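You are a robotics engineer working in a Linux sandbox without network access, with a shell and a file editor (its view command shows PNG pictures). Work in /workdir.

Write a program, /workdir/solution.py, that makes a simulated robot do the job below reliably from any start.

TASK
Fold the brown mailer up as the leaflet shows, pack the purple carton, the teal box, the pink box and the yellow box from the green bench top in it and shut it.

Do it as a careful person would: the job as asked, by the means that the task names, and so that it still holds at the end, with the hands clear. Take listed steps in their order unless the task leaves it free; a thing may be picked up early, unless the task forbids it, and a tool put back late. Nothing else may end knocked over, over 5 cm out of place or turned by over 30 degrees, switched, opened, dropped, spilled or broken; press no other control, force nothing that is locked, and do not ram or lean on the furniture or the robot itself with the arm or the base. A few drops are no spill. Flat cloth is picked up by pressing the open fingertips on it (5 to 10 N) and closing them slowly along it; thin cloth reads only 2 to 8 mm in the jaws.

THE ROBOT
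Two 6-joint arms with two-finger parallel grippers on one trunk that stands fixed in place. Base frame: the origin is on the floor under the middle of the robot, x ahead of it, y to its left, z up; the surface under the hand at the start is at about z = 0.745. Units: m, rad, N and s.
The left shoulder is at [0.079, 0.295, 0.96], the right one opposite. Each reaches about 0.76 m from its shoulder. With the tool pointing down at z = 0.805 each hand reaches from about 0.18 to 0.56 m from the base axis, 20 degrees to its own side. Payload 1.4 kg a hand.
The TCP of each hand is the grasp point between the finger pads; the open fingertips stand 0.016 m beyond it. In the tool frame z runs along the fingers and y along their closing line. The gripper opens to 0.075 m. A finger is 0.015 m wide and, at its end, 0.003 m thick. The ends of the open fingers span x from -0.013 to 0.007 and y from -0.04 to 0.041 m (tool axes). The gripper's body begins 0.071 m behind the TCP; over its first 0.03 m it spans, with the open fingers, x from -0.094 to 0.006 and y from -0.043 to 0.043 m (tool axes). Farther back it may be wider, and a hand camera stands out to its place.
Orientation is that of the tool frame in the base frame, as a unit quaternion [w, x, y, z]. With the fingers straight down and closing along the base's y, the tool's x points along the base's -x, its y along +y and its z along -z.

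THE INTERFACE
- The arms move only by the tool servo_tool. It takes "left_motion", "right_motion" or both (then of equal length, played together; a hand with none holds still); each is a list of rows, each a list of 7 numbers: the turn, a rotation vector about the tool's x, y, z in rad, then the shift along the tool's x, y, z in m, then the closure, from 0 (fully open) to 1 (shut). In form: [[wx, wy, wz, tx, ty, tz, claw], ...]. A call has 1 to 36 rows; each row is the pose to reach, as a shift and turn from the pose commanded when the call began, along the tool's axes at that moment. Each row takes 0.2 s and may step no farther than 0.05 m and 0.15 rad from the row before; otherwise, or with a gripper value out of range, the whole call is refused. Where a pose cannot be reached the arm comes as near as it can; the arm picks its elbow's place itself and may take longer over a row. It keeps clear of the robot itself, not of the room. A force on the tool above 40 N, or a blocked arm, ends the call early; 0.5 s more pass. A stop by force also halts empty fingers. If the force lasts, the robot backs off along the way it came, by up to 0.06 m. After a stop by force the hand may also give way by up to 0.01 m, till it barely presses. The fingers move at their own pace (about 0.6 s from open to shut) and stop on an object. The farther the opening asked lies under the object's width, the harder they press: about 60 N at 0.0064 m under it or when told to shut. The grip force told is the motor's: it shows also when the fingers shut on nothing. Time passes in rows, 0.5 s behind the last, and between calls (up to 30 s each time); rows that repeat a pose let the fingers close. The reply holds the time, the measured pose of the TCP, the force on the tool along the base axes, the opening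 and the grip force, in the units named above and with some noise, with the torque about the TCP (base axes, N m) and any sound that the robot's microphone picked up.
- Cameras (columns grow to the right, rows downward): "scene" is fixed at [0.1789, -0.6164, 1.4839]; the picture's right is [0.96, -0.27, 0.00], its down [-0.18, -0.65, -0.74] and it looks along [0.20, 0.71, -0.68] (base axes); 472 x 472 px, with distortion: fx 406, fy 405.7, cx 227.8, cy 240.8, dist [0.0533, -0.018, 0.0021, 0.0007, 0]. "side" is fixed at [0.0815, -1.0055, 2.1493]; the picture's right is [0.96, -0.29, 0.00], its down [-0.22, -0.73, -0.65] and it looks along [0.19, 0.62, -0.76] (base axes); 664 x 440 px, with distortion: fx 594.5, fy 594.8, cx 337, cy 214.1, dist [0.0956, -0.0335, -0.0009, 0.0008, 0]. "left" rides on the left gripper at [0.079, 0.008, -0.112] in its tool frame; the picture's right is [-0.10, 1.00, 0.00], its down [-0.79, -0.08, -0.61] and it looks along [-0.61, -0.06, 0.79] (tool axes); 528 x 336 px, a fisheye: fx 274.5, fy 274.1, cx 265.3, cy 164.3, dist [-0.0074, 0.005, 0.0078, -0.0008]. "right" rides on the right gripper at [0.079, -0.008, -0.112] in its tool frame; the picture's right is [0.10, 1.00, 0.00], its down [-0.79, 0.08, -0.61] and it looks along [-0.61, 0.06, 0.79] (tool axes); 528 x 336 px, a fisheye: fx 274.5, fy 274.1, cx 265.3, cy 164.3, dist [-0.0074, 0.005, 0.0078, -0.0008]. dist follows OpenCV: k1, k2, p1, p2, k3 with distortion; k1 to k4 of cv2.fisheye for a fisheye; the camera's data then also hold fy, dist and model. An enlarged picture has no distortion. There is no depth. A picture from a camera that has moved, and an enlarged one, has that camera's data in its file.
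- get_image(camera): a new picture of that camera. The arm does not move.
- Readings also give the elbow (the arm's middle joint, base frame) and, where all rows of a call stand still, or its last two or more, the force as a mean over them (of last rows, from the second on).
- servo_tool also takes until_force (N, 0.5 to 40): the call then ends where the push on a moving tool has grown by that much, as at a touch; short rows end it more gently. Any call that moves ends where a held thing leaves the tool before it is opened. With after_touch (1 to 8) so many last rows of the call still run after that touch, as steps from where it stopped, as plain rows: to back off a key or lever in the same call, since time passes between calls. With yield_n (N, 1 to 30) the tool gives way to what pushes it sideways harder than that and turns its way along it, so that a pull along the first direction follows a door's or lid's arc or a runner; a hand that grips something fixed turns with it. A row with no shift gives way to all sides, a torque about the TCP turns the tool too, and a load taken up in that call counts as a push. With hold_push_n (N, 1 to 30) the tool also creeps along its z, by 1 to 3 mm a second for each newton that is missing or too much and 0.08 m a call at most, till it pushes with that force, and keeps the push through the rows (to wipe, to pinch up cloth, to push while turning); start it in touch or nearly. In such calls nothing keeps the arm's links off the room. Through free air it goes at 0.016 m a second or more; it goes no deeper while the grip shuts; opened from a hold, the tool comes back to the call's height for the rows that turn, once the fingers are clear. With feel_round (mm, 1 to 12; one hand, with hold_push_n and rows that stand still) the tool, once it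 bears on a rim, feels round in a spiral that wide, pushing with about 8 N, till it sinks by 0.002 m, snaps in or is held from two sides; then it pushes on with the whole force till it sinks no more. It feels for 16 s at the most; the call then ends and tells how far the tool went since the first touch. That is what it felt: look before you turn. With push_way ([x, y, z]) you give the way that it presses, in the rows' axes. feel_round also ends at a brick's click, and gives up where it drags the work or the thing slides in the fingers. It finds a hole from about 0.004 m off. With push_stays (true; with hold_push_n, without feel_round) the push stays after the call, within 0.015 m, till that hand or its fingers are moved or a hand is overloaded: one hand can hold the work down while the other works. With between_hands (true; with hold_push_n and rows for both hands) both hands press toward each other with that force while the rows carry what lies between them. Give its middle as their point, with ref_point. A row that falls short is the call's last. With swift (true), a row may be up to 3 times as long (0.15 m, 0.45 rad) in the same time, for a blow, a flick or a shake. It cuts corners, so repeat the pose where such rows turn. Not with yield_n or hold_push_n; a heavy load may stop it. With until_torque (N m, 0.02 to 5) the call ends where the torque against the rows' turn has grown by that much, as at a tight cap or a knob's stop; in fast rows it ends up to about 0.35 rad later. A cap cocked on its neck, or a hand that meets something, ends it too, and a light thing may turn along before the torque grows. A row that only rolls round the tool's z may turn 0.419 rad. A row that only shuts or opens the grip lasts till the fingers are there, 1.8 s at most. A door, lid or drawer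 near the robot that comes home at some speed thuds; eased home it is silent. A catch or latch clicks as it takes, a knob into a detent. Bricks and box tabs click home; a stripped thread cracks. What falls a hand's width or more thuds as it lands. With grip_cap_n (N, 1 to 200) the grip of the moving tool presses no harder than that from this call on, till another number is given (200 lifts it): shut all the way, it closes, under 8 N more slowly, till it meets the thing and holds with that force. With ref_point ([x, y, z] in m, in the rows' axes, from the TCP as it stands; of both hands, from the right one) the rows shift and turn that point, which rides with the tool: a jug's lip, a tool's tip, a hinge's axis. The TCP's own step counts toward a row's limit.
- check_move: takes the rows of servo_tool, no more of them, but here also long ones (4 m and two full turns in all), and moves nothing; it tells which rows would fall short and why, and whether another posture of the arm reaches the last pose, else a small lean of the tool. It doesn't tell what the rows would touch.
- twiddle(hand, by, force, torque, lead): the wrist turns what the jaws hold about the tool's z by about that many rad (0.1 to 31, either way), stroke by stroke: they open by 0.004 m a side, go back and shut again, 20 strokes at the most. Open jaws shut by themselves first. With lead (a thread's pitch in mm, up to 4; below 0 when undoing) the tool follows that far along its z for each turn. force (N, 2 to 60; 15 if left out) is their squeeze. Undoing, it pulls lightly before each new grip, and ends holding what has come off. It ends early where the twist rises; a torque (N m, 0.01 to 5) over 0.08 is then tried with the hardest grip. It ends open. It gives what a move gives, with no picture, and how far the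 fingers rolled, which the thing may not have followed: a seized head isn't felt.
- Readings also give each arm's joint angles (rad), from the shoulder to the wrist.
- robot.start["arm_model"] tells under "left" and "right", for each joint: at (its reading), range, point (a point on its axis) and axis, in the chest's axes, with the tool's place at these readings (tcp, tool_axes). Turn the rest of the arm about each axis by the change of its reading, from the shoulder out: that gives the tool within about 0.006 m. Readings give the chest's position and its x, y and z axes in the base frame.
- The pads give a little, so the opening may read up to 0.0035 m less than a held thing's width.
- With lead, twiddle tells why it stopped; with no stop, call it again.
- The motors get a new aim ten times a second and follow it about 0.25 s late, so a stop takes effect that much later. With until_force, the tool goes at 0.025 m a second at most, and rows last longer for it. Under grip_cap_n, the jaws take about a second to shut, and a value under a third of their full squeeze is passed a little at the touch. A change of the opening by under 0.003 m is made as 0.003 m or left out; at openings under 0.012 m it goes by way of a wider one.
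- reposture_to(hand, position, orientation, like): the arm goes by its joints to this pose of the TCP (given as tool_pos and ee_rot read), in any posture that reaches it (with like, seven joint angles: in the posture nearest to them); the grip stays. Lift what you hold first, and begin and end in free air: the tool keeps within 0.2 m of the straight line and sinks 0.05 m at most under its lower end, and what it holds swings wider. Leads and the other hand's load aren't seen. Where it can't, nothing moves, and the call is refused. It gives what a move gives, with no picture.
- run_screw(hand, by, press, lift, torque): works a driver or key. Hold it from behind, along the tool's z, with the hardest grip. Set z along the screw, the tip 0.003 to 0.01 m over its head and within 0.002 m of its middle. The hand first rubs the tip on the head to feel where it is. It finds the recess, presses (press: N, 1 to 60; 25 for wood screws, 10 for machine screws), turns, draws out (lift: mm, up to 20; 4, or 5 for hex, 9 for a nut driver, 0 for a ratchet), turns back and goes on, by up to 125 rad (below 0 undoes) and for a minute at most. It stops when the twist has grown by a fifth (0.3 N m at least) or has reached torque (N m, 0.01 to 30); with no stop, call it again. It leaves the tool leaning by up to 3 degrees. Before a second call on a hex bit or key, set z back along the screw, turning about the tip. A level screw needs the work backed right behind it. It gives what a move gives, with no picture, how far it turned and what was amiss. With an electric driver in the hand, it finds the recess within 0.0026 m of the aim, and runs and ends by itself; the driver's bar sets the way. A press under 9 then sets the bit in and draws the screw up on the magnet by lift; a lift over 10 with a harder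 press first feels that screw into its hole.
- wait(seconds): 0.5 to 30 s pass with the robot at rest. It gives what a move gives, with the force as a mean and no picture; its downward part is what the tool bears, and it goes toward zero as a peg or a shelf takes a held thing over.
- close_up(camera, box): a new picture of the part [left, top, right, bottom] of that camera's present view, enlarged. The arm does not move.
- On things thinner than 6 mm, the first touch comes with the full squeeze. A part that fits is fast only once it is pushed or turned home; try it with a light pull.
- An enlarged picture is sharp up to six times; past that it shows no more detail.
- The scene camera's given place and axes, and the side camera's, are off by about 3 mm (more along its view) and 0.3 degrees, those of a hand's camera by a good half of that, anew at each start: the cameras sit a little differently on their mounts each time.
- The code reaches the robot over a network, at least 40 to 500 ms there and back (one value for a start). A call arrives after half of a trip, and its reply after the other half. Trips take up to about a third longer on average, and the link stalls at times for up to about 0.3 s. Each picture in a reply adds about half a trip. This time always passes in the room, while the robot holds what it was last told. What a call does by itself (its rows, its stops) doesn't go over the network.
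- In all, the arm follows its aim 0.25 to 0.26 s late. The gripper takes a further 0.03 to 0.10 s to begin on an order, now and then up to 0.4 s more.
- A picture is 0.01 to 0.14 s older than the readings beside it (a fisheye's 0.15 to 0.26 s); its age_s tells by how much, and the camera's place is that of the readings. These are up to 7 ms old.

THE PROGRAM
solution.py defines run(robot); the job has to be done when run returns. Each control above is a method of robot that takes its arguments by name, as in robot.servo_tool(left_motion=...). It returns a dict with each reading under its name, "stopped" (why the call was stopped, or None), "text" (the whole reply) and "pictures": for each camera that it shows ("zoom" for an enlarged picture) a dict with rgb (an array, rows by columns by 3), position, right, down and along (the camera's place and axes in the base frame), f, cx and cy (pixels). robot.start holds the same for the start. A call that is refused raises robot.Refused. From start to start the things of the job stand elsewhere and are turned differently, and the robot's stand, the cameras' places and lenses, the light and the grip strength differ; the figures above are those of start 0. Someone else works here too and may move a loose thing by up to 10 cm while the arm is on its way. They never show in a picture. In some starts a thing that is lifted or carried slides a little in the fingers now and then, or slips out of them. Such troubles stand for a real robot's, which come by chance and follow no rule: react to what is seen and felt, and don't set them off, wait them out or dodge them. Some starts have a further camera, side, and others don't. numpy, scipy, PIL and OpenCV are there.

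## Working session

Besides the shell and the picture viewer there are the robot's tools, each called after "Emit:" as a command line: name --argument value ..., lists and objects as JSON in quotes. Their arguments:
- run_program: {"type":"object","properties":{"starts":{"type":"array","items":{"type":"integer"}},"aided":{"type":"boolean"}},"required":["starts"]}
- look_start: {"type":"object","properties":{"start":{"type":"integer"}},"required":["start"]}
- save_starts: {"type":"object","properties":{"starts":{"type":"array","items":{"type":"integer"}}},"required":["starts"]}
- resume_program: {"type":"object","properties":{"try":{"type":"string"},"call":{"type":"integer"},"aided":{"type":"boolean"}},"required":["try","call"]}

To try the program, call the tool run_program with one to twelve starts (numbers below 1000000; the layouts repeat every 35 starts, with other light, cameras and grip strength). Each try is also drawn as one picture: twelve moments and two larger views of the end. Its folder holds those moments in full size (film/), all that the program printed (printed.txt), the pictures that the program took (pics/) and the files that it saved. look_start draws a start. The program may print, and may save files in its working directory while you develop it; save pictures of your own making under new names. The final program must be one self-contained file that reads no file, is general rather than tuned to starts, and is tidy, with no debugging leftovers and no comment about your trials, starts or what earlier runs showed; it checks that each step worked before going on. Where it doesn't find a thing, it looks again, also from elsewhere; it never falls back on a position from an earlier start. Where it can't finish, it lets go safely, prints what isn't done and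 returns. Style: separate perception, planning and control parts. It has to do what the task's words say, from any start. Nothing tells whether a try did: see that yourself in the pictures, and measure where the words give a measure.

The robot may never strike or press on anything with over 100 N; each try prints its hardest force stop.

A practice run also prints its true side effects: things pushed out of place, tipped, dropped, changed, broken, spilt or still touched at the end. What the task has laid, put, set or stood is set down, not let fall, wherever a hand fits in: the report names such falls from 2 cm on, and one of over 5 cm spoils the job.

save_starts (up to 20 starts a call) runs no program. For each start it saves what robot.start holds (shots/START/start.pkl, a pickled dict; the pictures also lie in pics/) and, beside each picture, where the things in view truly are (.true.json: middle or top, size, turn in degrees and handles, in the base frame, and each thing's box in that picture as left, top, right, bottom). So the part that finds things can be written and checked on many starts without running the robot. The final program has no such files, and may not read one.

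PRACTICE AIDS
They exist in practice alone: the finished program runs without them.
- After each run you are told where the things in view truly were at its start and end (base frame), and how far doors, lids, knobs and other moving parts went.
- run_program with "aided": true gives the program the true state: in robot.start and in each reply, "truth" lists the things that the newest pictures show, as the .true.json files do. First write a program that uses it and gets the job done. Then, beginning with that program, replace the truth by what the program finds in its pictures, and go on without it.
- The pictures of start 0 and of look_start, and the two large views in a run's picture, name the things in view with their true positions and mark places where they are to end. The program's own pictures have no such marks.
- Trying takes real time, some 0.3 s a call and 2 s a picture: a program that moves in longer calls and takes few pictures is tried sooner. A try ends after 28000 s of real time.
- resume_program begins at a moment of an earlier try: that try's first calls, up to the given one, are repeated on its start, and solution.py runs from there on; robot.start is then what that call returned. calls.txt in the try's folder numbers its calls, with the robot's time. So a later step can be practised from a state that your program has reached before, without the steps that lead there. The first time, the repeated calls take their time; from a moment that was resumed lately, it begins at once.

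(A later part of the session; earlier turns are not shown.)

```bash
cd /workdir && cat tools/lg.sh && grep -nE '!!|== ' runs/076_start20/log.txt | tail -22; cat src/hook.py
```

```text
# lg.sh run from to [grep -v pattern]
awk -v a=$2 -v b=$3 '{n=substr($1,2)+0} n>=a&&n<=b' /workdir/runs/$1/log.txt | grep -v -E " (CAM|ARM) |${4:-zzzz}" | cut -c1-${W:-190}
61:#75 101s == STEP clear the boxes out of the way | 
113:#135 244s == STEP raise the front wall | 
155:#197 367s == STEP raise the back wall | 
170:#217 433s == STEP fold the ears in | 
188:#244 507s LOOK fold_ears d(0.2 2.3 0.6) f=80/90 b=65/65 Lfe=104/93 Lbe=89/85 mis 0.003 0.8s !! OFF
207:#271 580s == STEP roll the side walls in | 
281:#363 757s == STEP pack the boxes | 
325:#419 871s !! PRINT Trying again: the pink box is not in the jaws.
371:#482 983s == STEP fold the lid's flaps and shut it | 
404:#528 1077s !! stopped in row 7 (right hand): the held thing left the tool; the commanded pose is now the measured one
406:#531 1081s !! PRINT Trying again: the tuck has not gone in.
407:#532 1083s !! stopped in row 6 (left hand): the held thing left the tool; the commanded pose is now the measured one
415:#542 1102s !! stopped in row 5 (right hand): the held thing left the tool; the commanded pose is now the measured one
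417:#545 1106s !! PRINT Trying again: the tuck has not gone in.
418:#546 1109s !! stopped in row 4 (left hand): the held thing left the tool; the commanded pose is now the measured one
426:#556 1128s !! stopped in row 5 (right hand): the held thing left the tool; the commanded pose is now the measured one
428:#559 1132s !! PRINT Trying again: the tuck has not gone in.
429:#560 1134s !! stopped in row 3 (left hand): the held thing left the tool; the commanded pose is now the measured one
431:#563 1138s !! PRINT Trying again: the tuck does not go in.
433:#565 1141s !! left hand out of reach, approached as far as the arm can: row 1 (row 1: the arm can't take that pose from this posture; short by 0.0 m and 0.052 rad)
434:#567 1143s !! failed let_go an arm fell short
435:#567 1143s !! PRINT Stopped in fold the lid's flaps and shut it: an arm fell short
import os, pickle, sys, time, traceback, copy

def _short(k):
    k=k.replace('brown mailer ','').replace('wall top','top').replace(' wall','').replace('lid wing','wing').replace('tuck flap','tuck')
    return k
def _tiny(k): return k.replace('right ','R').replace('left ','L').replace('front ear','fe').replace('back ear','be').replace('front','f').replace('back','b')
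def _f(v,d=0): return '('+' '.join(f'{x:.{d}f}' for x in v)+')'

class Spy:
    def __init__(s,robot):
        s.r,s.n,s.start,s.Refused,s.things,s.t=robot,0,robot.start,robot.Refused,{},0
        s.out=open('log.txt','w');s.take(robot.start);s.shown={};s.offset=np.eye(4);s.pics=[];s.fric=[]
    def take(s,r):
        s.t=r.get('t',s.t);s.last=r
        if r.get('truth') is not None:
            s.fresh={t['name'] for t in r['truth']}
            for t in r['truth']: s.things[t['name']]=t
    def __getattr__(s,name):
        def call(**k):
            try: r=getattr(s.r,name)(**k)
            except s.Refused as e: s.say('!! refused',name,e);raise
            s.n+=1;s.take(r)
            if r.get('stopped') or 'out of reach' in r['text'] or r.get('heard'):
                s.say('!!' if not r.get('heard') or r.get('stopped') else '..',*[l for l in r['text'].split('\n') if not l.startswith(('t:','left_','right_','left joint','right joint','chest','stops so far'))])
            return r
        return call
    def say(s,*a): print(f'#{s.n} {s.t:.0f}s',*a,file=s.out,flush=True)
    def angles(s): return {_short(k):t['now'] for k,t in s.things.items() if 'now' in t and k.startswith('brown')}
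    def true_place(s,name='brown mailer'):
        t=s.things.get(name)
        if t: return s.offset@on_bench(t['centre'][0]*1000,t['centre'][1]*1000,t['yaw']+(90 if name!='brown mailer' else 0))
    def news(s):
        out=[]
        for k,v in s.angles().items():
            if abs(v-s.shown.get(k,0))>=(1 if k in('front','back') and 85<v<95 else 2): s.shown[k]=v;out.append(f'{_tiny(k)}={v:.0f}')
        for k in ('brown mailer',*BOX_SIZES):
            t=s.things.get(k)
            if t:
                v=np.r_[np.array(t['centre'])*1000-[0,0,745],t['yaw'],t.get('tilt',0)]
                if k[0]!='b' and 'brown mailer' in s.things and s.angles().get('left inner',0)>80:
                    m=s.things['brown mailer'];w=bench_place(inverse(on_bench(m['centre'][0]*1000,m['centre'][1]*1000,m['yaw']))@on_bench(v[0],v[1],v[3]+90))
                    if abs(w[0])<150: v[:2]=w[:2];v[3]=wrapped(w[2],90)
                if np.abs(v-s.shown.get(k,999)).max()>=3: s.shown[k]=v;out.append(('M' if k[0]=='b' else k[:2])+_f(v))
        return ' '.join(out)

def _caller():
    f=sys._getframe(2);names=[]
    while f and len(names)<2:
        if isinstance(f.f_locals.get('self'),Job) and f.f_code.co_name not in('move','until','attempt','look','pick','locate') and f.f_code.co_name[0] not in '<_': names.append(f.f_code.co_name)
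        f=f.f_back
    return names[0] if names else '?'

def _slim(p): return {**{k:v for k,v in p.items() if k!='rgb'},'png':cv2.imencode('.png',p['rgb'])[1]}

def run(robot):
    spy=Spy(robot);resume=HOOK.get('resume');states={};looks=[]
    if resume:
        first,st=pickle.load(open(f'/workdir/runs/{resume[0]}/states.pkl','rb'));st=st[resume[1]];spy.start=first;spy.n=resume[1]
    first=spy.start
    job=Job(spy);rig=job.rig
    if resume:
        for h,hand in job.hands.items():
            hand.read(robot.start);e,hand.sent,(tip,op,F,M),rest=st['hands'][h];hand.arm.errors=e;hand.adrift=False;hand.order=Order(Target(tip,op,F,M),*rest)
        for k,v in st['job'].items(): setattr(job,k,v)
        job.bench=st['bench'] and Bench(*st['bench'])
        for k,v in st['boxes'].items(): job.boxes[k].__dict__.update(v)
        job.eyes.fixed,job.eyes.tints,spy.offset=st['fixed'],st['tints'],st['offset'];spy.things={**st['things'],**spy.things}
    def save(step):
        states[spy.n]=copy.deepcopy(dict(step=step,hands={h:(x.arm.errors,x.sent,(x.aim.tip,x.aim.opening,x.aim.force,x.aim.torque),(x.order.tcp,x.order.ordered,x.order.planned,x.order.way)) for h,x in job.hands.items()},
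            bench=job.bench and (job.bench.front,job.bench.back,job.bench.left),job={k:v for k,v in job.__dict__.items() if k not in('rig','hands','eyes','boxes','bench') and not callable(v)},boxes={k:b.__dict__ for k,b in job.boxes.items()},fixed=job.eyes.fixed,tints=job.eyes.tints,offset=spy.offset,things=spy.things))
    def dump():
        pickle.dump((first,states),open('states.pkl','wb'));pickle.dump(looks,open('looks.pkl','wb'));pickle.dump(spy.fric,open('fric.pkl','wb'))
    move0=rig.move
    def move(frame=np.eye(4),**k):
        try: move0(frame,**k)
        except Failed as e: spy.say('!! failed',_caller(),e);raise
        L=[];W=job.place if job.place is not None else np.eye(4)
        for h in HANDS:
            if h in k:
                x=job.hands[h];T,A=inverse(W)@x.tip,inverse(W)@x.aim.tip;F=W[:3,:3].T@x.aim.force;r=np.degrees(rotation_vector(T@inverse(A)))
                L.append(f"{h[0]}{_f(A[:3,3])}e{_f((T-A)[:3,3])}"+(f'r{_f(r)}' if length(r)>3 else '')+(f'F{_f(F)}' if length(F)>.5 else '')+(f'w{x.width:.1f}' if abs(x.width-x.aim.opening)>1.5 else '')+('R'+_f(spy.last[h+'_wrist_force']) if length(np.array(spy.last[h+'_wrist_force']))>22 else ''))
                if length(F)<.01: spy.fric.append((h,x.order.way.copy(),x.order.ordered-x.joints,x.joints,k.get('hold',0),_caller()))
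        spy.say(_caller(),*L,'|',spy.news())
    rig.move=move
    init0=View.__init__
    def init(v,picture,place,tint): init0(v,picture,place,tint);v.raw=(picture,tint)
    View.__init__=init
    def keep(kind,views,**k): looks.append(dict(kind=kind,n=spy.n,who=_caller(),views=[(_slim(v.raw[0]),v.place,v.raw[1]) for v in views],true=spy.true_place(),angles=spy.angles(),things=copy.deepcopy(spy.things),offset=spy.offset,**copy.deepcopy(k)))
    G=globals();fit0=G['fit_mailer']
    def fit(views,place,angles,unsure,*a,**k):
        t=time.process_time();out=fit0(views,place,angles,unsure,*a,**k);t=time.process_time()-t;keep('mailer',views,place=place,given=angles,unsure=unsure,out=out)
        p,a,mis=out;T=spy.true_place();TA=spy.angles()
        if T is None:
            spy.say('LOOK',_caller(),_f(bench_place(p)),' '.join(f'{_tiny(k)}={a[k]:.0f}' for k in unsure),f'mis {mis:.3f}');return out
        d=bench_place(inverse(T)@p);bad=[k for k in unsure if k in TA and abs(a[k]-TA[k])>10];off=length(np.array(d[:2]))>6 or abs(d[2])>3.5
        spy.say('LOOK',_caller(),'d'+_f(d,1),' '.join(f'{_tiny(k)}={a[k]:.0f}/{TA.get(k,np.nan):.0f}' for k in unsure),f'mis {mis:.3f} {t:.1f}s','!! OFF' if (bad or off) and job.bench is not None else '')
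        if HOOK.get('fix') and job.bench is not None and (bad or off or mis>.05): return (T if off else p),{**a,**{k:TA[k] for k in bad}},0
        return out
    G['fit_mailer']=fit
    cam0=G['fit_camera']
    def cam(view,blank,place,*a):
        out=cam0(view,blank,place,*a);keep('camera',[view],blank=blank,place=place,out=out)
        spy.say('CAM',None if out is None else _f(apart(view.place,out),1));return out
    G['fit_camera']=cam
    bench0=G['measure_bench']
    def bench(views):
        out=bench0(views);keep('bench',views);spy.say('BENCH',_f((out.front,out.back,out.left)));return out
    G['measure_bench']=bench
    cal0=job.calibrate
    def cal():
        ok=cal0();T=spy.true_place()
        if T is not None: spy.offset=job.place@inverse(T)@spy.offset
        spy.say('CAL',ok,'' if T is None else _f(bench_place(inverse(T)@job.place),1),*[_f(x.arm.errors/Arm.ERROR_SIZES,1) for x in job.hands.values()]);return ok
    job.calibrate=cal
    acal0=Arm.calibrate
    def acal(a,S):
        m=acal0(a,S)
        if len(S)>=7: spy.say('ARM',a.side,_f(m,1))
        return m
    Arm.calibrate=acal
    loc0=job.locate
    def locate(box,views,near=None):
        was=box.place;ok=loc0(box,views,near);T=spy.true_place(box.name);keep('box',views,name=box.name,near=near,out=box.place if ok else None,mailer=job.place)
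        d=None if T is None or not ok else bench_place(inverse(T)@box.place);d=d and (d[0],d[1],wrapped(d[2],180))
        off=T is not None and (not ok or length(np.array(d[:2]))>7 or abs(d[2])>8)
        spy.say('BOX',box.colour,ok,_f(bench_place(box.place)) if ok else '','d'+_f(d,1) if d else '','!! OFF' if off else '')
        if off and HOOK.get('fix') and box.name in spy.fresh: box.place=on_bench(*bench_place(T),job.ground_at(T[:3,3]));return True
        return ok
    job.locate=locate
    look0=job.look
    def look(*a,**k):
        look0(*a,**k);save('look')
    job.look=look
    global print
    import builtins
    def print(*a,**k):
        if 'file' not in k: spy.say('!! PRINT',*a)
        builtins.print(*a,**k)
    try:
        if HOOK.get('script'): exec(HOOK['script'],dict(G,job=job,spy=spy,rig=rig));return
        steps=job.steps()[HOOK.get('first',0):HOOK.get('last',99)]
        for name,step in steps:
            save(name);dump();spy.say('== STEP',name,'|',spy.news())
            try: step()
            except (Failed,robot.Refused) as e:
                print(f'Stopped in {name}: {e}');save('failed');job.let_go();break
        else: save('end');spy.say('== END',spy.news(),{_tiny(k):round(v) for k,v in spy.angles().items()})
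    except Exception:
        print(traceback.format_exc())
    finally: dump()
```

```bash
cd /workdir && grep -n "LID_\|WING_\|^def \|^class " src/4_planning.py | tail -40; sed -n '/^def lid_turn/,$p' src/4_planning.py; sed -n '/^class Target/,/^def for_hand/p' src/4_planning.py
```

```text
144:def can_take(arm, places, grasp, bench, others, margin):
150:def plan_transfer(arm, box, bench, others, places):
167:def parking_places(arm, box, bench, others):
182:def dragging(arm, box):
190:def carrying_height(box, place, others):
206:def packing_grasps(box):
210:def packed_pose(box):
217:def over(target, height):
222:def beside(target):
232:def next_slide(place, goal, bench):
246:def sliding(arm, start, end, bench):
270:def spanning_front(angle, span, inner=0, outer=0, height=-3):
280:def front_push(angle, force):
289:def front_hold(angle):
293:def propped(place, angle):
298:def back_hold(angle, slant=29, x=-118, y=108):
302:def back_turn(start, angle):
317:def handle(angle):
321:def ear_push(wall, wall_angle, angle, effort=1, gap=3):
331:def ear_hold(back, ear):
335:def side_jaws(point, outward, forward, opening=0, force=(0, 0, 0)):
341:def side_roll(outer, curl, room=20):
353:def side_right(outer, force, gap=1, outward=60, opening=WIDEST):
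360:def side_approach(x, height):
364:def side_raise(outer):
368:def side_hold(height):
374:WING_LOW, WING_HIGH = 122, 147      # low, the lid gives least; high, the finger stays over the side wall
375:LID_TIPPED, LID_TUCKED = 42, 65
378:def lid_turn(angle):
382:def wing_jaws(pad, opening, lid):
388:def wing_push(angle, lid, height, effort=1, gap=3):
390:    angles, lever = {**WALLS_UP, "right wing": angle}, np.interp(lid, (0, LID_TUCKED), (40, 20))
396:def wing_pinch(lid, height, opening=2 * CARD):
400:def on_lid(panel, lid, tuck, distance, gap=0):
405:def lid_jaws(pad, slope, opening, rear=False, force=(0, 0, 0)):
412:def astride_tuck(lid, span):
417:def lid_press(lid, force, gap=0, slope=0, opening=WIDEST, reach=40):
421:def tuck_push(angle, force, gap=2):
423:    push = force * inward("tuck", {**WALLS_UP, "lid": LID_TIPPED, "tuck": angle})
425:    return lid_jaws(on_lid("tuck", LID_TIPPED, angle, 45, gap), slope, opening, force=push)
def lid_turn(angle):
    return turn_about((0, 59, 69.4), X, angle)


def wing_jaws(pad, opening, lid):
    """Jaws from the side, with the front pad at a point that tips with the lid. The wrist follows only so far."""
    tipped = lid_turn(min(lid, 53))[:3, :3]
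    return Target(pose(tipped @ leaning(68, 0, 180), carried(lid_turn(lid), pad) + tipped[:, 1] * opening / 2), opening)


def wing_push(angle, lid, height, effort=1, gap=3):
    """The front pad folds the wing in, while the other comes behind the lid."""
    angles, lever = {**WALLS_UP, "right wing": angle}, np.interp(lid, (0, LID_TUCKED), (40, 20))
    pad = behind("right wing", angles, 87.4 + lever, height + 57.6, gap)
    force = effort * np.interp(angle, (0, 20, 150), (0, .6, 1.8)) * inward("right wing", {**angles, "lid": lid})
    return wing_jaws(pad, max(0, 72 - pad[1]), lid).pressing(force)


def wing_pinch(lid, height, opening=2 * CARD):
    return wing_jaws(np.array([65, 60.4 - opening, height]), opening, lid)


def on_lid(panel, lid, tuck, distance, gap=0):
    """A point on the outside of the lid or the tuck, at a distance from the crease between them."""
    return behind(panel, {**WALLS_UP, "lid": lid, "tuck": tuck}, 30, 242 + distance * (1 if panel == "tuck" else -1), gap)


def lid_jaws(pad, slope, opening, rear=False, force=(0, 0, 0)):
    """Jaws astride the tuck's crease, with the front or the rear pad at a point."""
    way, sign = Y * cosd(slope) + Z * sind(slope), -1 if rear else 1
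    tip = pose(axes_along(np.cross(way, X), X), pad + sign * way * opening / 2)
    return Target(tip, opening).pressing(force, (0, sign * opening / 2, 0))


def astride_tuck(lid, span):
    """Jaws on the wedge of the lid and the tuck, where this is folded as far as the wings let it."""
    return lid_jaws(on_lid("tuck", lid, 115, span / 2 / sind(32.5)), lid - 32.5, span, force=-3 * Z)


def lid_press(lid, force, gap=0, slope=0, opening=WIDEST, reach=40):
    return lid_jaws(on_lid("lid", lid, 90, reach, gap), slope, min(opening, WIDEST), True, -force * Z)


def tuck_push(angle, force, gap=2):
    """The front pad pushes the tuck of the tipped lid round, while the rear one comes over the lid."""
    push = force * inward("tuck", {**WALLS_UP, "lid": LID_TIPPED, "tuck": angle})
    slope, opening = lookup(angle, [(0, 12, 68), (50, 7, 68), (80, 7, 68), (105, 7, 58)])
    return lid_jaws(on_lid("tuck", LID_TIPPED, angle, 45, gap), slope, opening, force=push)


class Target:
    """A pose of the fingertips, the jaws' opening, and the force and torque to exert there."""

    def __init__(self, tip, opening=None, force=(0, 0, 0), torque=(0, 0, 0)):
        self.tip, self.opening = tip, opening
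        self.force, self.torque = np.array(force, float), np.array(torque, float)

    def pressing(self, force, at=(0, 0, 0)):
        """With a further force, at a point given in the tool's axes."""
        torque = np.cross(self.tip[:3, :3] @ at, force)
        return Target(self.tip, self.opening, self.force + force, self.torque + torque)

    def opened(self, opening):
        return Target(self.tip, opening, self.force, self.torque)

    def relaxed(self):
        return Target(self.tip, self.opening)

    def backed(self, distance):
        return Target(self.tip @ shift(z=-distance), self.opening)

    def shifted(self, x=0, y=0, z=0):
        return Target(shift(x, y, z) @ self.tip, self.opening)

    def moved(self, matrix):
        axes = matrix[:3, :3]
        return Target(matrix @ self.tip, self.opening, axes @ self.force, axes @ self.torque)

    def mirrored(self):
        flip = np.array([-1, 1, 1])
        tip = np.diag([*flip, 1]) @ self.tip @ np.diag([1, -1, 1, 1])
        return Target(tip, self.opening, flip * self.force, -flip * self.torque)

    def toward(self, other, share):
        return Target(between(self.tip, other.tip, share), other.opening,
                      self.force + share * (other.force - self.force),
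                      self.torque + share * (other.torque - self.torque))


def for_hand(hand, targets):
```

```bash
cd /workdir && W=210 sh tools/lg.sh 076_start20 482 546; echo; grep -n "== STEP fold the lid" runs/076_start24/log.txt; awk '/== STEP fold the lid/{f=1} f' runs/076_start24/log.txt | cut -c1-210 | tail -32
```

```text
#482 983s pack l(-375 -99 185)e(-3 2 -2) | 
#482 983s == STEP fold the lid's flaps and shut it | 
#483 987s shut_lid l(-256 -78 230)e(-1 2 3) r(114 -59 230)e(-1 1 -4) | 
#488 988s LOOK shut_lid d(0.8 1.8 0.4) lid=2/0 tuck=-2/-0 mis 0.006 0.3s 
#489 994s hold_wall l(-374 -100 185)e(0 -0 -2) | 
#490 997s grasp l(-95 -14 45)e(-1 0 -0) | 
#491 999s shut l(-95 -14 45)e(-0 1 -1)w8.8 | 
#492 1000s bring l(-154 6 46)e(-2 2 -2)w8.8 | M(411 -5 2 -90 0)
#493 1002s bring l(-95 -13 44)e(-1 2 0)F(0 0 -8)w8.7 | 
#497 1003s LOOK hold_wall d(0.7 1.9 -0.3)  mis 0.010 0.1s 
#498 1008s pinch_wings r(362 -107 185)e(-0 -1 -2) | 
#499 1012s pinch_wings r(127 88 122)e(-3 -9 -10) | 
#500 1016s pinch_wings r(55 54 122)e(4 2 -2)F(-1 2 -0) | lid=-3 Rwing=148 M(407 -5 3 -92 1)
#501 1018s pinch_wings r(65 58 122)e(-6 -3 -2)w5.9 | lid=1 Rwing=172
#502 1022s release l(-318 -113 185)e(-2 3 -1) | b=89 M(412 -11 2 -93 0)
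#503 1023s fold_wings r(65 58 122)e(0 -1 -2)F(0 0 -5)w5.9 | 
#504 1026s fold_wings l(-198 -97 230)e(-1 4 5) | 
#508 1028s LOOK fold_wings d(-0.3 3.2 0.9) lid=0/0 mis 0.016 0.2s 
#509 1032s pinch_wings l(-317 -131 185)e(-0 0 -1) | 
#510 1037s pinch_wings l(-127 88 147)e(5 -10 -9) | 
#511 1040s pinch_wings l(-55 54 147)e(-5 3 -2)F(1 2 -0) | Lwing=145 M(410 -15 2 -93 0)
#512 1042s pinch_wings l(-65 58 147)e(4 -3 -2)w5.0 | Lwing=172
#513 1043s fold_wings l(-65 58 147)e(4 -3 -2)F(0 0 -3)w5.0 r(57 58 122)e(3 -2 -3)w5.8 | 
#514 1046s leave_wing r(102 47 122)e(-0 0 -0) | Rwing=104 M(416 -9 2 -91 0)
#515 1050s leave_wing r(362 -91 185)e(-3 1 -2) | 
#516 1054s fold_wings r(172 -87 230)e(0 2 -3) | 
#520 1055s LOOK fold_wings d(0.8 2.9 -0.4) lid=0/-0 mis 0.056 0.2s 
#521 1061s fold_tuck l(-65 6 126)e(-0 -4 -0)F(0 0 -2)w5.0 | b=91 lid=41 M(419 -8 3 -89 1)
#522 1064s fold_tuck r(30 -2 207)e(-3 -0 -1) | 
#523 1066s fold_tuck r(30 -11 199)e(1 1 -2) | 
#524 1068s push_over l(-65 6 126)e(1 -4 -2)F(0 0 -2)w5.0 r(30 -28 169)e(1 4 5)F(-0 -0 -3) | tuck=23
#525 1070s push_over l(-65 6 126)e(3 -4 -1)r(3 1 -2)F(-0 -1 -2)w5.1 r(30 -26 142)e(3 -3 17)F(0 2 -4) | lid=44 tuck=39
#526 1072s push_over l(-65 6 126)e(4 -5 0)r(3 0 -2)F(0 -5 -2)w5.1 r(30 -17 123)e(8 1 0)F(-0 7 -5) | tuck=89 M(424 -9 2 -83 0) ye(38 -19 11 -6 0)
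#527 1074s fold_tuck l(-65 6 126)e(1 -6 -3)F(0 0 -2)w5.8 r(30 -15 121)e(5 9 2)F(0 0 -3)w40.1 | tuck=107
#528 1077s !! stopped in row 7 (right hand): the held thing left the tool; the commanded pose is now the measured one
#531 1081s guide_tuck l(-65 -12 97)e(-2 -0 -2) r(30 -30 91)e(3 -3 8)F(0 0 -3) | Lwing=163 lid=67 tuck=88 M(427 -6 1 -85 0)
#531 1081s !! PRINT Trying again: the tuck has not gone in.
#532 1083s !! stopped in row 6 (left hand): the held thing left the tool; the commanded pose is now the measured one
#535 1087s put_tuck_in r(200 -30 161)e(-3 2 4) | Lwing=156 lid=57 tuck=57
#536 1090s fold_tuck l(-65 6 126)e(-1 1 -1)F(0 0 -2)w5.0 | Lwing=172 lid=41 M(427 -9 1 -83 0)
#537 1093s fold_tuck r(30 -31 171)e(-4 -0 -1) | 
#538 1094s fold_tuck r(30 -30 159)e(-2 0 1) | 
#539 1096s push_over l(-65 6 126)e(-2 1 -2)F(-0 -1 -2)w5.0 r(30 -26 142)e(-3 2 -2)F(0 1 -2) | tuck=67
#540 1098s push_over l(-65 6 126)e(-2 1 -2)F(-0 -1 -2)w5.1 r(30 -17 123)e(-3 3 5)F(0 2 -1) | tuck=87
#541 1100s fold_tuck l(-65 6 126)e(-2 -1 -3)F(0 0 -2)w5.2 r(30 -15 121)e(-4 11 7)r(3 0 1)F(0 0 -3)w32.8 | tuck=115
#542 1102s !! stopped in row 5 (right hand): the held thing left the tool; the commanded pose is now the measured one
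#545 1106s guide_tuck l(-65 -12 97)e(-2 -1 -2) r(30 -33 96)e(1 -3 3)F(0 0 -3) | Lwing=159 lid=67 tuck=82 M(427 -11 1 -87 0) te(-3 -16 11 -3 0) ye(41 -18 11 -5 0)
#545 1106s !! PRINT Trying again: the tuck has not gone in.
#546 1109s !! stopped in row 4 (left hand): the held thing left the tool; the commanded pose is now the measured one

400:#519 1157s == STEP fold the lid's flaps and shut it | 
#538 1194s pinch_wings r(55 54 122)e(2 4 -3)F(-1 2 -0) | Rwing=140 lid=-3
#539 1196s pinch_wings r(65 58 122)e(-7 -1 -3)w5.5 | Rwing=172 lid=2
#540 1200s release l(-324 -104 185)e(-1 2 -2) | b=90 M(408 -9 2 -91 0)
#541 1202s fold_wings r(65 58 122)e(0 -2 -3)F(0 0 -5)w5.5 | 
#542 1206s fold_wings l(-203 -90 230)e(0 2 5) | 
#546 1207s LOOK fold_wings d(-0.7 0.8 -0.2) lid=1/1 mis 0.022 0.2s 
#547 1213s pinch_wings l(-324 -118 185)e(-1 0 -2) | 
#548 1218s pinch_wings l(-127 88 147)e(2 -3 -9) | 
#549 1221s pinch_wings l(-55 54 147)e(-6 5 -4)F(1 2 -0) | Lwing=138 lid=-1 M(407 -18 2 -92 0)
#550 1223s pinch_wings l(-65 58 147)e(2 -2 -3)w4.2 | Lwing=172
#551 1224s fold_wings l(-65 58 147)e(2 -2 -3)F(0 0 -3)w4.2 r(58 59 122)e(8 -2 -3)w5.5 | 
#552 1227s leave_wing r(102 47 122)e(-2 -0 0) | Rwing=104 M(410 -15 2 -89 0)
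#553 1232s leave_wing r(356 -97 185)e(-1 1 -0) | 
#554 1236s fold_wings r(166 -88 230)e(0 2 -4) | 
#559 1239s LOOK fold_wings d(2.5 0.1 -0.5) lid=0/-0 mis 0.040 0.2s 
#560 1246s fold_tuck l(-65 6 126)e(-2 -2 -0)F(0 0 -2)w4.2 | b=91 lid=40 M(413 -21 2 -86 0)
#561 1250s fold_tuck r(30 -2 207)e(-3 0 -0) | 
#562 1251s fold_tuck r(30 -11 199)e(1 2 0) | 
#563 1254s push_over l(-65 6 126)e(-0 -4 -3)F(0 0 -2)w4.2 r(30 -28 169)e(-2 4 6)F(-0 -0 -3) | lid=43 tuck=24
#564 1256s push_over l(-65 6 126)e(1 -6 -3)F(-0 -1 -2)w4.2 r(30 -26 142)e(-1 -1 -1)F(0 2 -4) | tuck=65
#565 1258s push_over l(-65 6 126)e(1 -4 -3)F(0 -3 -2)w4.2 r(30 -17 123)e(-0 2 -2)F(-0 4 -3) | tuck=98
#566 1260s fold_tuck l(-65 6 126)e(-1 -4 -4)F(0 0 -2)w4.6 r(30 -15 121)e(-1 6 -1)F(0 0 -3)w40.7 | tuck=115
#567 1264s guide_tuck l(-65 -12 97)e(-1 -3 -3) r(30 -29 91)e(1 -2 4)F(0 0 -3)w31.9 | Lwing=158 lid=67
#568 1266s leave_tuck r(30 -29 91)e(1 -3 2)F(0 0 -3) | tuck=107
#569 1269s leave_wing l(-97 -10 98)e(-1 -0 2) | Lwing=103 M(417 -23 1 -88 0)
#570 1275s leave_wing l(-337 -106 185)e(-0 5 -2) | 
#571 1278s leave_tuck r(30 -56 95)e(-1 1 -3)F(0 0 -3) | lid=72 tuck=103 M(412 -24 1 -89 0)
#572 1281s press_lid r(30 -53 71)e(-4 -4 -4)F(0 0 -14) | lid=91 tuck=88
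#573 1284s press_lid r(30 -53 191)e(-7 2 3) | 
#574 1287s shut_lid l(-217 -93 230)e(-0 1 5) r(153 -99 230)e(-3 2 3) | 
#579 1289s LOOK shut_lid d(1.0 -0.1 -0.7) lid=88/91 tuck=86/88 mis 0.003 0.3s 
#579 1289s == END  {'Rfe': 90, 'f': 89, 'Router': 90, 'Rtop': 79, 'Lfe': 90, 'Rinner': 100, 'Louter': 90, 'Rbe': 90, 'b': 91, 'Linner': 99, 'Ltop': 80, 'Lbe': 90, 'Lwing': 103, 'Rwing': 103, 'lid': 91, 'tuck': 
```

```bash
cd /workdir && sed -n '/^class Hand/,/^class Eyes/p' src/5_control.py
```

```text
class Hand:
    """One arm's state. Its soft joints are commanded beyond their aim, by friction and load."""

    STIFFNESS = np.array([80e3, 80e3, 80e3, 10e3, 10e3, 10e3])      # N mm / rad
    LAG_RISING = np.array([8, 23, 15, 22, 18, 20]) / 1000           # rad
    LAG_FALLING = np.array([6, 29, 20, 27, 20, 20]) / 1000

    def __init__(self, name, start):
        self.name, self.arm = name, Arm(name, start)
        self.read(start)
        self.sent, self.adrift = self.tcp, True
        self.give_up()

    def read(self, reply):
        w, *xyz = reply[f"{self.name}_ee_rot"]
        self.tcp = pose(Rotation.from_quat([*xyz, w]).as_matrix(), np.array(reply[f"{self.name}_tool_pos"]) * 1000)
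        self.joints = np.array(reply[f"{self.name}_joint angles"])[JOINTS]
        self.width = reply[f"{self.name}_grip_width"] * 1000

    def give_up(self):
        """Takes where the hand is as its aim."""
        target = Target(self.arm.true_tip(self.joints), min(self.width, WIDEST))
        self.order = Order(target, self.sent, self.joints, self.joints, np.zeros(6))

    @property
    def aim(self):
        return self.order.target

    @property
    def lag(self):
        return self.order.ordered - self.joints

    @property
    def links(self):
        return self.joints - self.arm.unread(self.lag)

    @property
    def tip(self):
        return self.arm.true_tip(self.links)

    def softness(self, way):
        """How far the tip gives for each newton along a direction."""
        torques = self.arm.torques(self.order.planned, way, np.zeros(3))
        return (1 + Arm.GIVE) * (torques ** 2 / self.STIFFNESS).sum()

    def orders(self, targets, from_reading):
        way, last, orders = self.order.way.copy(), (self.links if from_reading else self.order.planned).copy(), []
        for target in targets:
            joints = self.arm.joints_for(target.tip)
            moving = np.abs(joints - last) > .002
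            way[moving], last[moving] = np.sign(joints - last)[moving], joints[moving]
            lag = way * np.where(way > 0, self.LAG_RISING, self.LAG_FALLING)
            lag += self.arm.torques(joints, target.force, target.torque) / self.STIFFNESS
            ordered = np.clip(joints + lag + self.arm.unread(lag), self.arm.low + .02, self.arm.high - .02)
            orders.append(Order(target, self.arm.chain(ordered)[0] @ inverse(TIP), ordered, joints, way.copy()))
        return orders

    def row(self, order):
        step = inverse(self.sent) @ order.tcp
        closure = float(np.clip(1 - order.target.opening / WIDEST, 0, 1))
        return [*rotation_vector(step).tolist(), *(step[:3, 3] / 1000).tolist(), closure]


class Rig:
    """Plays paths of targets on the robot."""

    ROW_TIME, MOST_ROWS = 0.2, 36

    def __init__(self, robot):
        self.robot, self.clicks, self.still = robot, 0, False
        self.hands = {name: Hand(name, robot.start) for name in HANDS}

    def move(self, frame=np.eye(4), speed=150, spin=40, hold=0, grip=None, from_reading=False, carrying=False, **paths):
        """Takes each named hand through its targets, which are given in a frame."""
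        current = {name: self.hands[name].aim for name in paths}
        steps = {name: [] for name in paths}
        last = max(len(path) for path in paths.values()) - 1
        for index in range(last + 1):
            wanted = {name: path[min(index, len(path) - 1)].moved(frame) for name, path in paths.items()}
            count = 1
            for name, target in wanted.items():
                target.opening = current[name].opening if target.opening is None else target.opening
                distance, angle = apart(current[name].tip, target.tip)
                seconds = max(distance / speed, angle / spin, length(target.force - current[name].force) / 30)
                count = max(count, int(np.ceil(seconds / self.ROW_TIME - 1e-6)))
            shares = np.arange(1, count + 1) / count
            if hold and index == last and count > 2 and speed >= 130:       # eased, so that the arm does not swing
                shares = np.insert(shares, -1, 1 - .3 / count)
            for name in paths:
                steps[name] += [current[name].toward(wanted[name], share) for share in shares]
            current = wanted
        orders = [self.hands[name].orders(steps[name], from_reading) for name in paths]
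        rows = [dict(zip(paths, row)) for row in zip(*orders)]
        self.still = False
        self._play(rows + rows[-1:] * hold, {} if grip is None else {"grip_cap_n": grip}, carrying)

    def settle(self, name):
        """Takes out what friction has left of a hand's error in free air."""
        for _ in range(2):
            if apart(self.hands[name].tip, self.hands[name].aim.tip)[0] > 2:
                self.move(**{name: [self.hands[name].aim]}, from_reading=True, hold=1)

    def wait(self, seconds):
        self._read(self.robot.wait(seconds=seconds))

    def _anchor(self, hand):
        """Rows are steps from the commanded pose, which a stop blurs: commands that pose outright."""
        *xyz, w = Rotation.from_matrix(hand.sent[:3, :3]).as_quat().tolist()
        try:
            reply = self.robot.reposture_to(hand=hand.name, position=(hand.sent[:3, 3] / 1000).tolist(),
                                            orientation=[w, *xyz], like=np.insert(hand.joints, 2, 0).tolist())
        except self.robot.Refused:
            return
        self._read(reply)
        hand.adrift, self.still = bool(reply["stopped"]), False

    def come_to_rest(self):
        """Waits until the hands have stopped swinging."""
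        for hand in self.hands.values():
            if hand.adrift and hand.aim.tip[2, 3] > 900:
                self._anchor(hand)
        for _ in range(0 if self.still else 3):
            before = [hand.tcp for hand in self.hands.values()]
            self.wait(.5)
            if all(apart(tcp, hand.tcp)[0] < 1 for tcp, hand in zip(before, self.hands.values())):
                break
        self.still = True

    def _read(self, reply):
        self.clicks += str(reply.get("heard")).count("click")
        for hand in self.hands.values():
            hand.read(reply)

    def _within_limits(self, rows):
        """Puts rows in between where a step is longer than the robot allows."""
        last, result = {name: hand.sent for name, hand in self.hands.items()}, []
        for row in rows:
            count = int(np.max([np.divide(apart(last[name], row[name].tcp), (49, 8.4)) for name in row])) + 1
            result += [{name: Order(order.target, between(last[name], order.tcp, (k + 1) / count), order.ordered,
                                    order.planned, order.way) for name, order in row.items()} for k in range(count)]
            last = {name: order.tcp for name, order in row.items()}
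        return result

    def _play(self, rows, options, carrying):
        rows, jolts = self._within_limits(rows), 0
        while rows:
            batch, rows = rows[:self.MOST_ROWS], rows[self.MOST_ROWS:]
            before = {name: hand.order for name, hand in self.hands.items()}
            motions = {f"{name}_motion": [self.hands[name].row(row[name]) for row in batch] for name in batch[0]}
            reply = self.robot.servo_tool(**motions, **options)
            self._read(reply)
            for name, order in batch[-1].items():
                self.hands[name].order, self.hands[name].sent = order, order.tcp
            stop = reply["stopped"] or ""
            if not stop and "out of reach" not in reply["text"]:
                continue
            for hand in self.hands.values():
                hand.sent, hand.adrift = hand.tcp, True
                self._anchor(hand)
            # A jolt on a hand that stands still, or card that gives way in its jaws, is no reason to give up.
            found = re.search(r"row (\d+) \((\w+) hand", stop)
            done, name = (int(found[1]), found[2]) if found else (len(batch), HANDS[0])
            lately = [row.get(name, before[name]).target.tip for row in [before, *batch][:done + 1][-4:]]
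            jolts += 1
            jolted = "force" in stop and apart(lately[0], lately[-1])[0] < 6
            if jolts > 3 or not (jolted or "left the tool" in stop and not carrying):
                for hand in self.hands.values():
                    hand.give_up()
                raise Slipped(stop) if "left the tool" in stop else Failed(stop or "an arm fell short")
            idle = {name: order for name, order in before.items() if name not in batch[0]}
            rows = self._within_limits([{**row, **idle} for row in batch[min(done, len(batch)) - 1:] + rows])


class Eyes:
```

```bash
cd /workdir && for s in 1 9 0 25 14 3 7 21 8; do echo "--- $s"; awk '/== STEP fold the lid/{f=1} f' runs/076_start$s/log.txt | grep -E "fold_tuck l.* r\(|guide_tuck|left the tool|push_over.*123\)" | head -4 | sed -e 's/; the commanded.*//' -e 's/ (pu|te|pi|ye)(.*//' | cut -c1-175; done; echo; awk '/== STEP fold the lid/{f=1} f' runs/076_start19/log.txt | cut -c1-200 | sed -n 8,34p
```

```text
--- 1
#543 1035s push_over l(-65 6 126)e(3 -5 -5)r(4 1 -2)F(0 -4 -2)w5.9 r(30 -17 123)e(-7 24 32)r(7 2 1)F(0 6 -4) | M(413 10 2 -87 0)
#544 1038s fold_tuck l(-65 6 126)e(1 -5 -9)r(3 2 -1)F(0 0 -2)w7.7 r(30 -15 121)e(-12 16 20)r(4 3 1)F(0 0 -3) | lid=48 tuck=0 M(418 12 1 -86 0)
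#550 1050s push_over l(-65 6 126)e(2 -1 -5)r(3 1 -1)F(-0 -1 -2)w5.9 r(30 -17 123)e(-2 -0 2)F(0 1 -1) | tuck=-4 M(415 10 2 -87 0)
#551 1053s fold_tuck l(-65 6 126)e(-1 0 -8)F(0 0 -2)w7.3 r(30 -15 121)e(-4 0 7)F(0 0 -3)w31.1 | tuck=-23 M(419 13 2 -86 0)
--- 9
#581 1206s push_over l(-65 6 126)e(4 -3 -7)r(4 1 -1)F(-0 -5 -2)w5.9 r(30 -17 123)e(-12 51 14)r(10 3 0)F(0 7 -5) | lid=46 tuck=1 M(421 4 1 -89 0) pi(-48 -9 11 -3 0)
#582 1208s fold_tuck l(-65 6 126)e(6 -7 -7)r(3 0 -2)F(0 0 -2)w6.4 r(30 -15 121)e(-14 38 5)r(6 4 1)F(0 0 -3) | M(418 3 1 -89 0)
#588 1220s push_over l(-65 6 126)e(-0 0 -5)r(3 1 -0)F(-0 -1 -2)w5.7 r(30 -17 123)e(2 2 5)F(-0 2 -1) | tuck=-4 M(423 5 3 -90 1)
#589 1224s fold_tuck l(-65 6 126)e(-2 2 -8)r(3 1 1)F(0 0 -2)w6.6 r(30 -15 121)e(-2 3 6)F(0 0 -3)w37.4 | tuck=-17 M(428 9 2 -89 0) pu(2 42 17 0 0) te(-3 -16 11 -5 0) ye(43 -12 
--- 0
#599 1059s push_over l(-65 6 126)e(4 -6 -2)F(0 -5 -2)w5.6 r(30 -17 123)e(10 2 1)F(-0 7 -5) | tuck=94 M(419 6 2 -82 0) te(0 -20 12 0 0)
#600 1062s fold_tuck l(-65 6 126)e(5 -9 -5)F(0 0 -2)w6.2 r(30 -15 121)e(7 8 1)F(0 0 -3)w44.3 | tuck=109
#601 1064s guide_tuck l(-65 -12 97)e(-2 1 0) r(30 -28 89)e(5 0 10)F(0 0 -3) | tuck=115 lid=64 Lwing=164 M(421 8 2 -86 0) ye(43 -18 11 -2 0)
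#607 1076s push_over l(-65 6 126)e(-3 0 -2)F(-0 -1 -2)w4.7 r(30 -17 123)e(-2 2 5)F(-0 1 -1) | tuck=95
--- 25
#551 1113s push_over l(-65 6 126)e(4 -7 -7)r(3 1 -2)F(-0 -5 -2)w6.0 r(30 -17 123)e(-13 46 9)r(9 4 0)F(-0 7 -5) | tuck=3
#552 1116s fold_tuck l(-65 6 126)e(2 -9 -7)F(0 0 -2)w6.6 r(30 -15 121)e(-12 29 1)r(5 4 1)F(0 0 -3) | M(400 13 1 -94 0)
#558 1128s push_over l(-65 6 126)e(-0 -2 -8)r(4 2 -1)F(-0 -5 -2)w6.0 r(30 -17 123)e(49 -5 44)r(1 -10 1)F(-0 7 -4)R(-8 -4 22) | lid=49 tuck=13 M(404 18 5 -93 4) pu(3 42 18 -1 4
#559 1129s push_over l(-65 6 126)e(-2 -2 -8)r(4 2 -1)F(-0 -5 -2)w6.0 r(30 -17 123)e(48 21 31)r(5 -9 0)F(-0 7 -4) | lid=47 tuck=5 M(410 18 2 -92 0) pu(3 41 17 -1 0) te(-0 -16 1
--- 14
#588 1191s push_over l(-65 6 126)e(2 -3 -9)r(4 2 -1)F(0 -5 -2)w6.2 r(30 -17 123)e(-8 27 32)r(8 2 1)F(-0 7 -5) | tuck=2
#589 1194s fold_tuck l(-65 6 126)e(2 -4 -12)F(0 0 -2)w8.4 r(30 -15 121)e(-11 22 16)r(5 2 1)F(0 0 -3) | lid=49 tuck=-1 M(423 3 1 -87 0)
#595 1206s push_over l(-65 6 126)e(1 -1 -7)r(3 1 -0)F(-0 -1 -2)w6.0 r(30 -17 123)e(0 -1 3)F(0 1 -1) | M(420 3 2 -90 0)
#596 1207s push_over l(-65 6 126)e(0 -0 -7)r(3 1 -0)F(0 -1 -2)w6.0 r(30 -17 123)e(0 -1 2)F(-0 2 -1) | 
--- 3
#515 962s push_over l(-65 6 126)e(0 0 -4)F(-0 -3 -2)w4.8 r(30 -17 123)e(-1 -1 3)F(0 4 -3) | tuck=88 M(427 -1 1 -88 0)
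#516 964s push_over l(-65 6 126)e(0 0 -4)F(-0 -3 -2)w4.8 r(30 -17 123)e(-1 1 1)F(0 4 -3) | tuck=91
#517 966s fold_tuck l(-65 6 126)e(1 -1 -5)F(0 0 -2)w5.2 r(30 -15 121)e(-1 5 3)F(0 0 -3)w41.4 | tuck=105
#518 968s !! stopped in row 7 (right hand): the held thing left the tool
--- 7
#656 1316s push_over l(-65 6 126)e(4 -5 -4)r(4 1 -2)F(0 -5 -2)w6.2 r(30 -17 123)e(-9 28 33)r(8 3 1)F(-0 7 -4) | tuck=2
#657 1319s fold_tuck l(-65 6 126)e(3 -5 -8)r(3 1 -1)F(0 0 -2)w7.8 r(30 -15 121)e(-15 28 14)r(6 3 1)F(0 0 -3) | lid=48 tuck=-1 M(431 -1 1 -88 0)
#663 1331s push_over l(-65 6 126)e(3 -2 -4)r(4 1 -1)F(-0 -1 -2)w5.7 r(30 -17 123)e(1 -4 -0)F(-0 1 -1) | M(428 -4 3 -91 1)
#664 1332s push_over l(-65 6 126)e(3 -1 -3)r(4 1 -1)F(0 -1 -2)w5.7 r(30 -17 123)e(2 -4 -0)F(-0 2 -1) | 
--- 21
#567 1018s push_over l(-65 6 126)e(2 -3 -6)r(4 1 -1)F(-0 -5 -2)w5.7 r(30 -17 123)e(-6 28 34)r(8 2 1)F(-0 7 -5) | tuck=4 M(411 1 2 -88 0)
#568 1021s fold_tuck l(-65 6 126)e(2 -5 -10)r(2 2 -1)F(0 0 -2)w8.1 r(30 -15 121)e(-7 17 26)r(4 3 1)F(0 0 -3)w29.7 | lid=49 tuck=-0 M(416 2 2 -86 0)
#574 1032s push_over l(-65 6 126)e(2 -0 -5)r(3 1 -0)F(-0 -1 -2)w5.4 r(30 -17 123)e(0 -0 -0)F(-0 1 -1) | tuck=-2 M(411 -1 2 -89 0)
#575 1034s fold_tuck l(-65 6 126)e(2 -2 -8)F(0 0 -2)w6.6 r(30 -15 121)e(-2 1 7)F(0 0 -3)w33.6 | tuck=-21 M(414 1 2 -89 0) te(1 -23 11 0 0)
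--- 8
#527 1024s push_over l(-65 6 126)e(0 1 -7)r(4 2 -1)F(0 -5 -2)w5.7 r(30 -17 123)e(-5 27 38)r(6 3 0)F(0 7 -5) | tuck=10 M(420 5 1 -89 0) pu(-3 38 17 -3 0) te(-1 -23 11 -1 0) pi(
#528 1027s fold_tuck l(-65 6 126)e(4 -8 -6)r(2 0 -2)F(0 0 -2)w6.0 r(30 -15 121)e(-16 35 4)r(6 5 1)F(0 0 -3)w29.7 | lid=44 M(407 0 1 -91 0)
#534 1039s push_over l(-65 6 126)e(-3 2 -6)r(5 2 -0)F(-0 -5 -2)w5.4 r(30 -17 123)e(51 -5 43)r(0 -11 1)F(-0 7 -4)R(-13 -9 18) | lid=51 M(411 8 7 -91 5) pu(-3 42 19 -3 5) te(-1 
#535 1040s push_over l(-65 6 126)e(-3 3 -6)r(5 2 -0)F(-0 -5 -2)w5.4 r(30 -17 123)e(52 -3 43)r(1 -11 1)F(-0 7 -4)R(-13 -9 17) | 

#494 944s bring l(-98 1 46)e(-1 -1 -0)w8.9 | M(417 2 2 -92 0)
#495 945s bring l(-97 -15 44)e(-1 -0 1)F(0 0 -8)w8.9 | 
#499 946s LOOK hold_wall d(0.1 -0.9 0.1)  mis 0.017 0.1s 
#500 950s pinch_wings r(363 -108 185)e(-1 1 -3) | 
#501 954s pinch_wings r(127 88 122)e(-3 -7 -6) | 
#502 958s pinch_wings r(55 54 122)e(1 2 -0)F(-1 2 -0) | lid=-3 Rwing=144
#503 959s pinch_wings r(65 58 122)e(-9 -1 -0)w6.3 | lid=1 Rwing=172
#504 963s release l(-317 -108 185)e(0 0 -2) | M(420 -3 2 -94 0)
#505 964s fold_wings r(65 58 122)e(-2 1 1)F(0 0 -5)w5.9 | 
#506 968s fold_wings l(-197 -93 230)e(1 3 2) | 
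#510 969s LOOK fold_wings d(1.2 -0.3 0.3) lid=2/1 mis 0.034 0.2s 
#511 973s pinch_wings l(-319 -122 185)e(-1 -1 -2) | 
#511 973s !! failed pinch_wings a pose is out of reach
#511 973s !! PRINT Trying again: a pose is out of reach.
#512 974s let_go l(-319 -122 185)e(-1 -1 -2) r(57 56 122)e(-2 1 -0)w5.9 | 
#513 975s let_go l(-319 -122 185)e(-0 -2 -2) | 
#514 978s let_go r(113 58 144)e(3 10 3) | Rwing=104 M(427 0 1 -92 0)
#515 982s let_go r(361 -100 185)e(-4 2 -3) | 
#516 985s shut_lid l(-199 -103 230)e(1 3 4) r(170 -91 230)e(0 3 -2) | 
#521 986s LOOK shut_lid d(0.6 -0.6 0.2) lid=2/0 tuck=-3/-1 mis 0.010 0.4s 
#522 991s hold_wall l(-319 -116 185)e(-0 -2 -1) | 
#523 994s grasp l(-95 -14 45)e(3 1 1) | 
#524 995s grasp l(-95 -14 45)e(-2 -3 -2) | 
#525 996s grasp l(-95 -14 45)e(-1 1 -1) | 
#526 998s shut l(-95 -14 45)e(-0 2 0)w8.9 | 
#527 999s bring l(-94 -21 47)e(1 3 -1)w8.9 | M(420 -1 2 -93 0)
#528 1000s bring l(-95 -12 45)e(2 2 2)F(0 0 -8)w8.9 | 
```

```bash
cd /workdir && sed -n '/^CARD/,/^class Box/p' src/2_models.py | head -110
```

```text
CARD = 2.8


def mailer_panels():
    """Each panel's parent, its outline in the flat blank, and a point and the axis of its hinge."""
    ear = [(95, 62.4), (146, 62.4), (150, 66.4), (150, 109.3), (125.3, 123.2), (95, 125.6)]
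    panels = {
        "base": (None, [(-98.2, -59), (98.2, -59), (98.2, 59), (-98.2, 59)], None, None),
        "front": ("base", [(-95, -127), (-11, -127), (-9.5, -121.5), (-5.5, -117.5), (0, -116), (5.5, -117.5),
                           (9.5, -121.5), (11, -127), (95, -127), (95, -59), (-95, -59)], -59 * Y, -X),
        "back": ("base", [(-95, 59), (95, 59), (95, 127), (-95, 127)], 59 * Y, X),
        "lid": ("back", [(-87.4, 127), (87.4, 127), (87.4, 242), (-87.4, 242)], 127 * Y, X),
        "tuck": ("lid", [(-82.6, 242), (82.6, 242), (82.6, 283), (81, 291), (76.5, 298), (70, 302.3), (62, 304),
                         (-62, 304), (-70, 302.3), (-76.5, 298), (-81, 291), (-82.6, 283)], 242 * Y, X),
    }
    on_the_right = {
        "front ear": ("front", 95, [(x, -y) for x, y in ear[::-1]]),
        "back ear": ("back", 95, ear),
        "outer": ("base", 98.2, [(98.2, -59), (104, -60.4), (166.2, -60.4), (166.2, 60.4), (104, 60.4), (98.2, 59)]),
        "top": ("outer", 166.2, [(166.2, -56.3), (173.2, -56.1), (173.2, 56.1), (166.2, 56.3)]),
        "inner": ("top", 173.2, [(173.2, -56.1), (239.5, -53.4), (239.5, -43), (242.4, -41), (242.4, -21.5),
                                 (239.5, -19.5), (239.5, 19.5), (242.4, 21.5), (242.4, 41), (239.5, 43),
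                                 (239.5, 53.4), (173.2, 56.1)]),
        "wing": ("lid", 87.4, [(87.4, 130), (96, 131), (107, 135.5), (117, 142.5), (127, 152), (137, 164),
                               (146.2, 178.5), (146.2, 215), (87.4, 235.5)]),
    }
    for (name, (parent, hinge, outline)), (hand, side) in itertools.product(on_the_right.items(), SIDE.items()):
        parent = f"{hand} {parent}" if parent in on_the_right else parent
        panels[f"{hand} {name}"] = (parent, [(side * x, y) for x, y in outline[::side]], side * hinge * X, -side * Y)
    return panels


PANELS = mailer_panels()
WALLS_UP = {"front": 90, "back": 90}


def panel_poses(angles):
    """For each panel the pose that takes its place in the blank to its place after folding."""
    poses = {"base": shift(z=CARD / 2)}
    for name, (parent, _, point, axis) in PANELS.items():
        if parent:
            angle = angles.get(name, 0)
            poses[name] = poses[parent] @ turn_about(point, axis, angle) if angle else poses[parent]
    return poses


def folded(points, angles):
    """Joins points that are given per panel, in the blank, after folding."""
    poses = panel_poses(angles)
    return np.vstack([carried(poses[name], part) for name, part in points.items()])


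def blank_border():
    """Points on the flat blank's border and the outward normals there."""
    points, normals = [], []
    for name, (_, outline, _, _) in PANELS.items():
        corners = along_outline(outline, 6)
        for a, b in zip(corners, np.roll(corners, -1, axis=0)):
            middle, normal = (a + b) / 2, unit([b[1] - a[1], a[0] - b[0]])
            if length(b - a) > 3 and all(depth_in(other[1], middle + 0.7 * normal) < 0 for other in PANELS.values()):
                points.append(middle)
                normals.append(normal)
    return in_space(points), in_space(normals)


def inner_points(spacing, margin):
    """A grid of points on each panel that is wide enough for one."""
    grid = list(itertools.product(np.arange(-225, 226, spacing), np.arange(-110, 300, spacing)))
    points = {name: [point for point in grid if depth_in(panel[1], point) >= margin] for name, panel in PANELS.items()}
    return {name: in_space(part) for name, part in points.items() if part}


BORDER, BORDER_NORMALS = blank_border()
OUTLINES = {name: in_space(along_outline(panel[1], 60)) for name, panel in PANELS.items()}
SURFACE = inner_points(25, 4)
BLANK_MIDDLE = 55 * Y

# The edges that are cut across the flutes show as dark lines, even in front of other card.
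FLUTED_EDGES = {"front": in_space([(x, -127) for x in range(-90, 91, 5) if abs(x) > 12])}
for _hand, (_wall, _way) in itertools.product(HANDS, (("front", -1), ("back", 1))):
    _xs = np.arange(100, 150, 3)
    _ys = np.interp(_xs, (95, 125.3, 150), (125.6, 123.2, 109.3))
    FLUTED_EDGES[f"{_hand} {_wall} ear"] = in_space(np.column_stack([SIDE[_hand] * _xs, _way * _ys]))


class Box:
```

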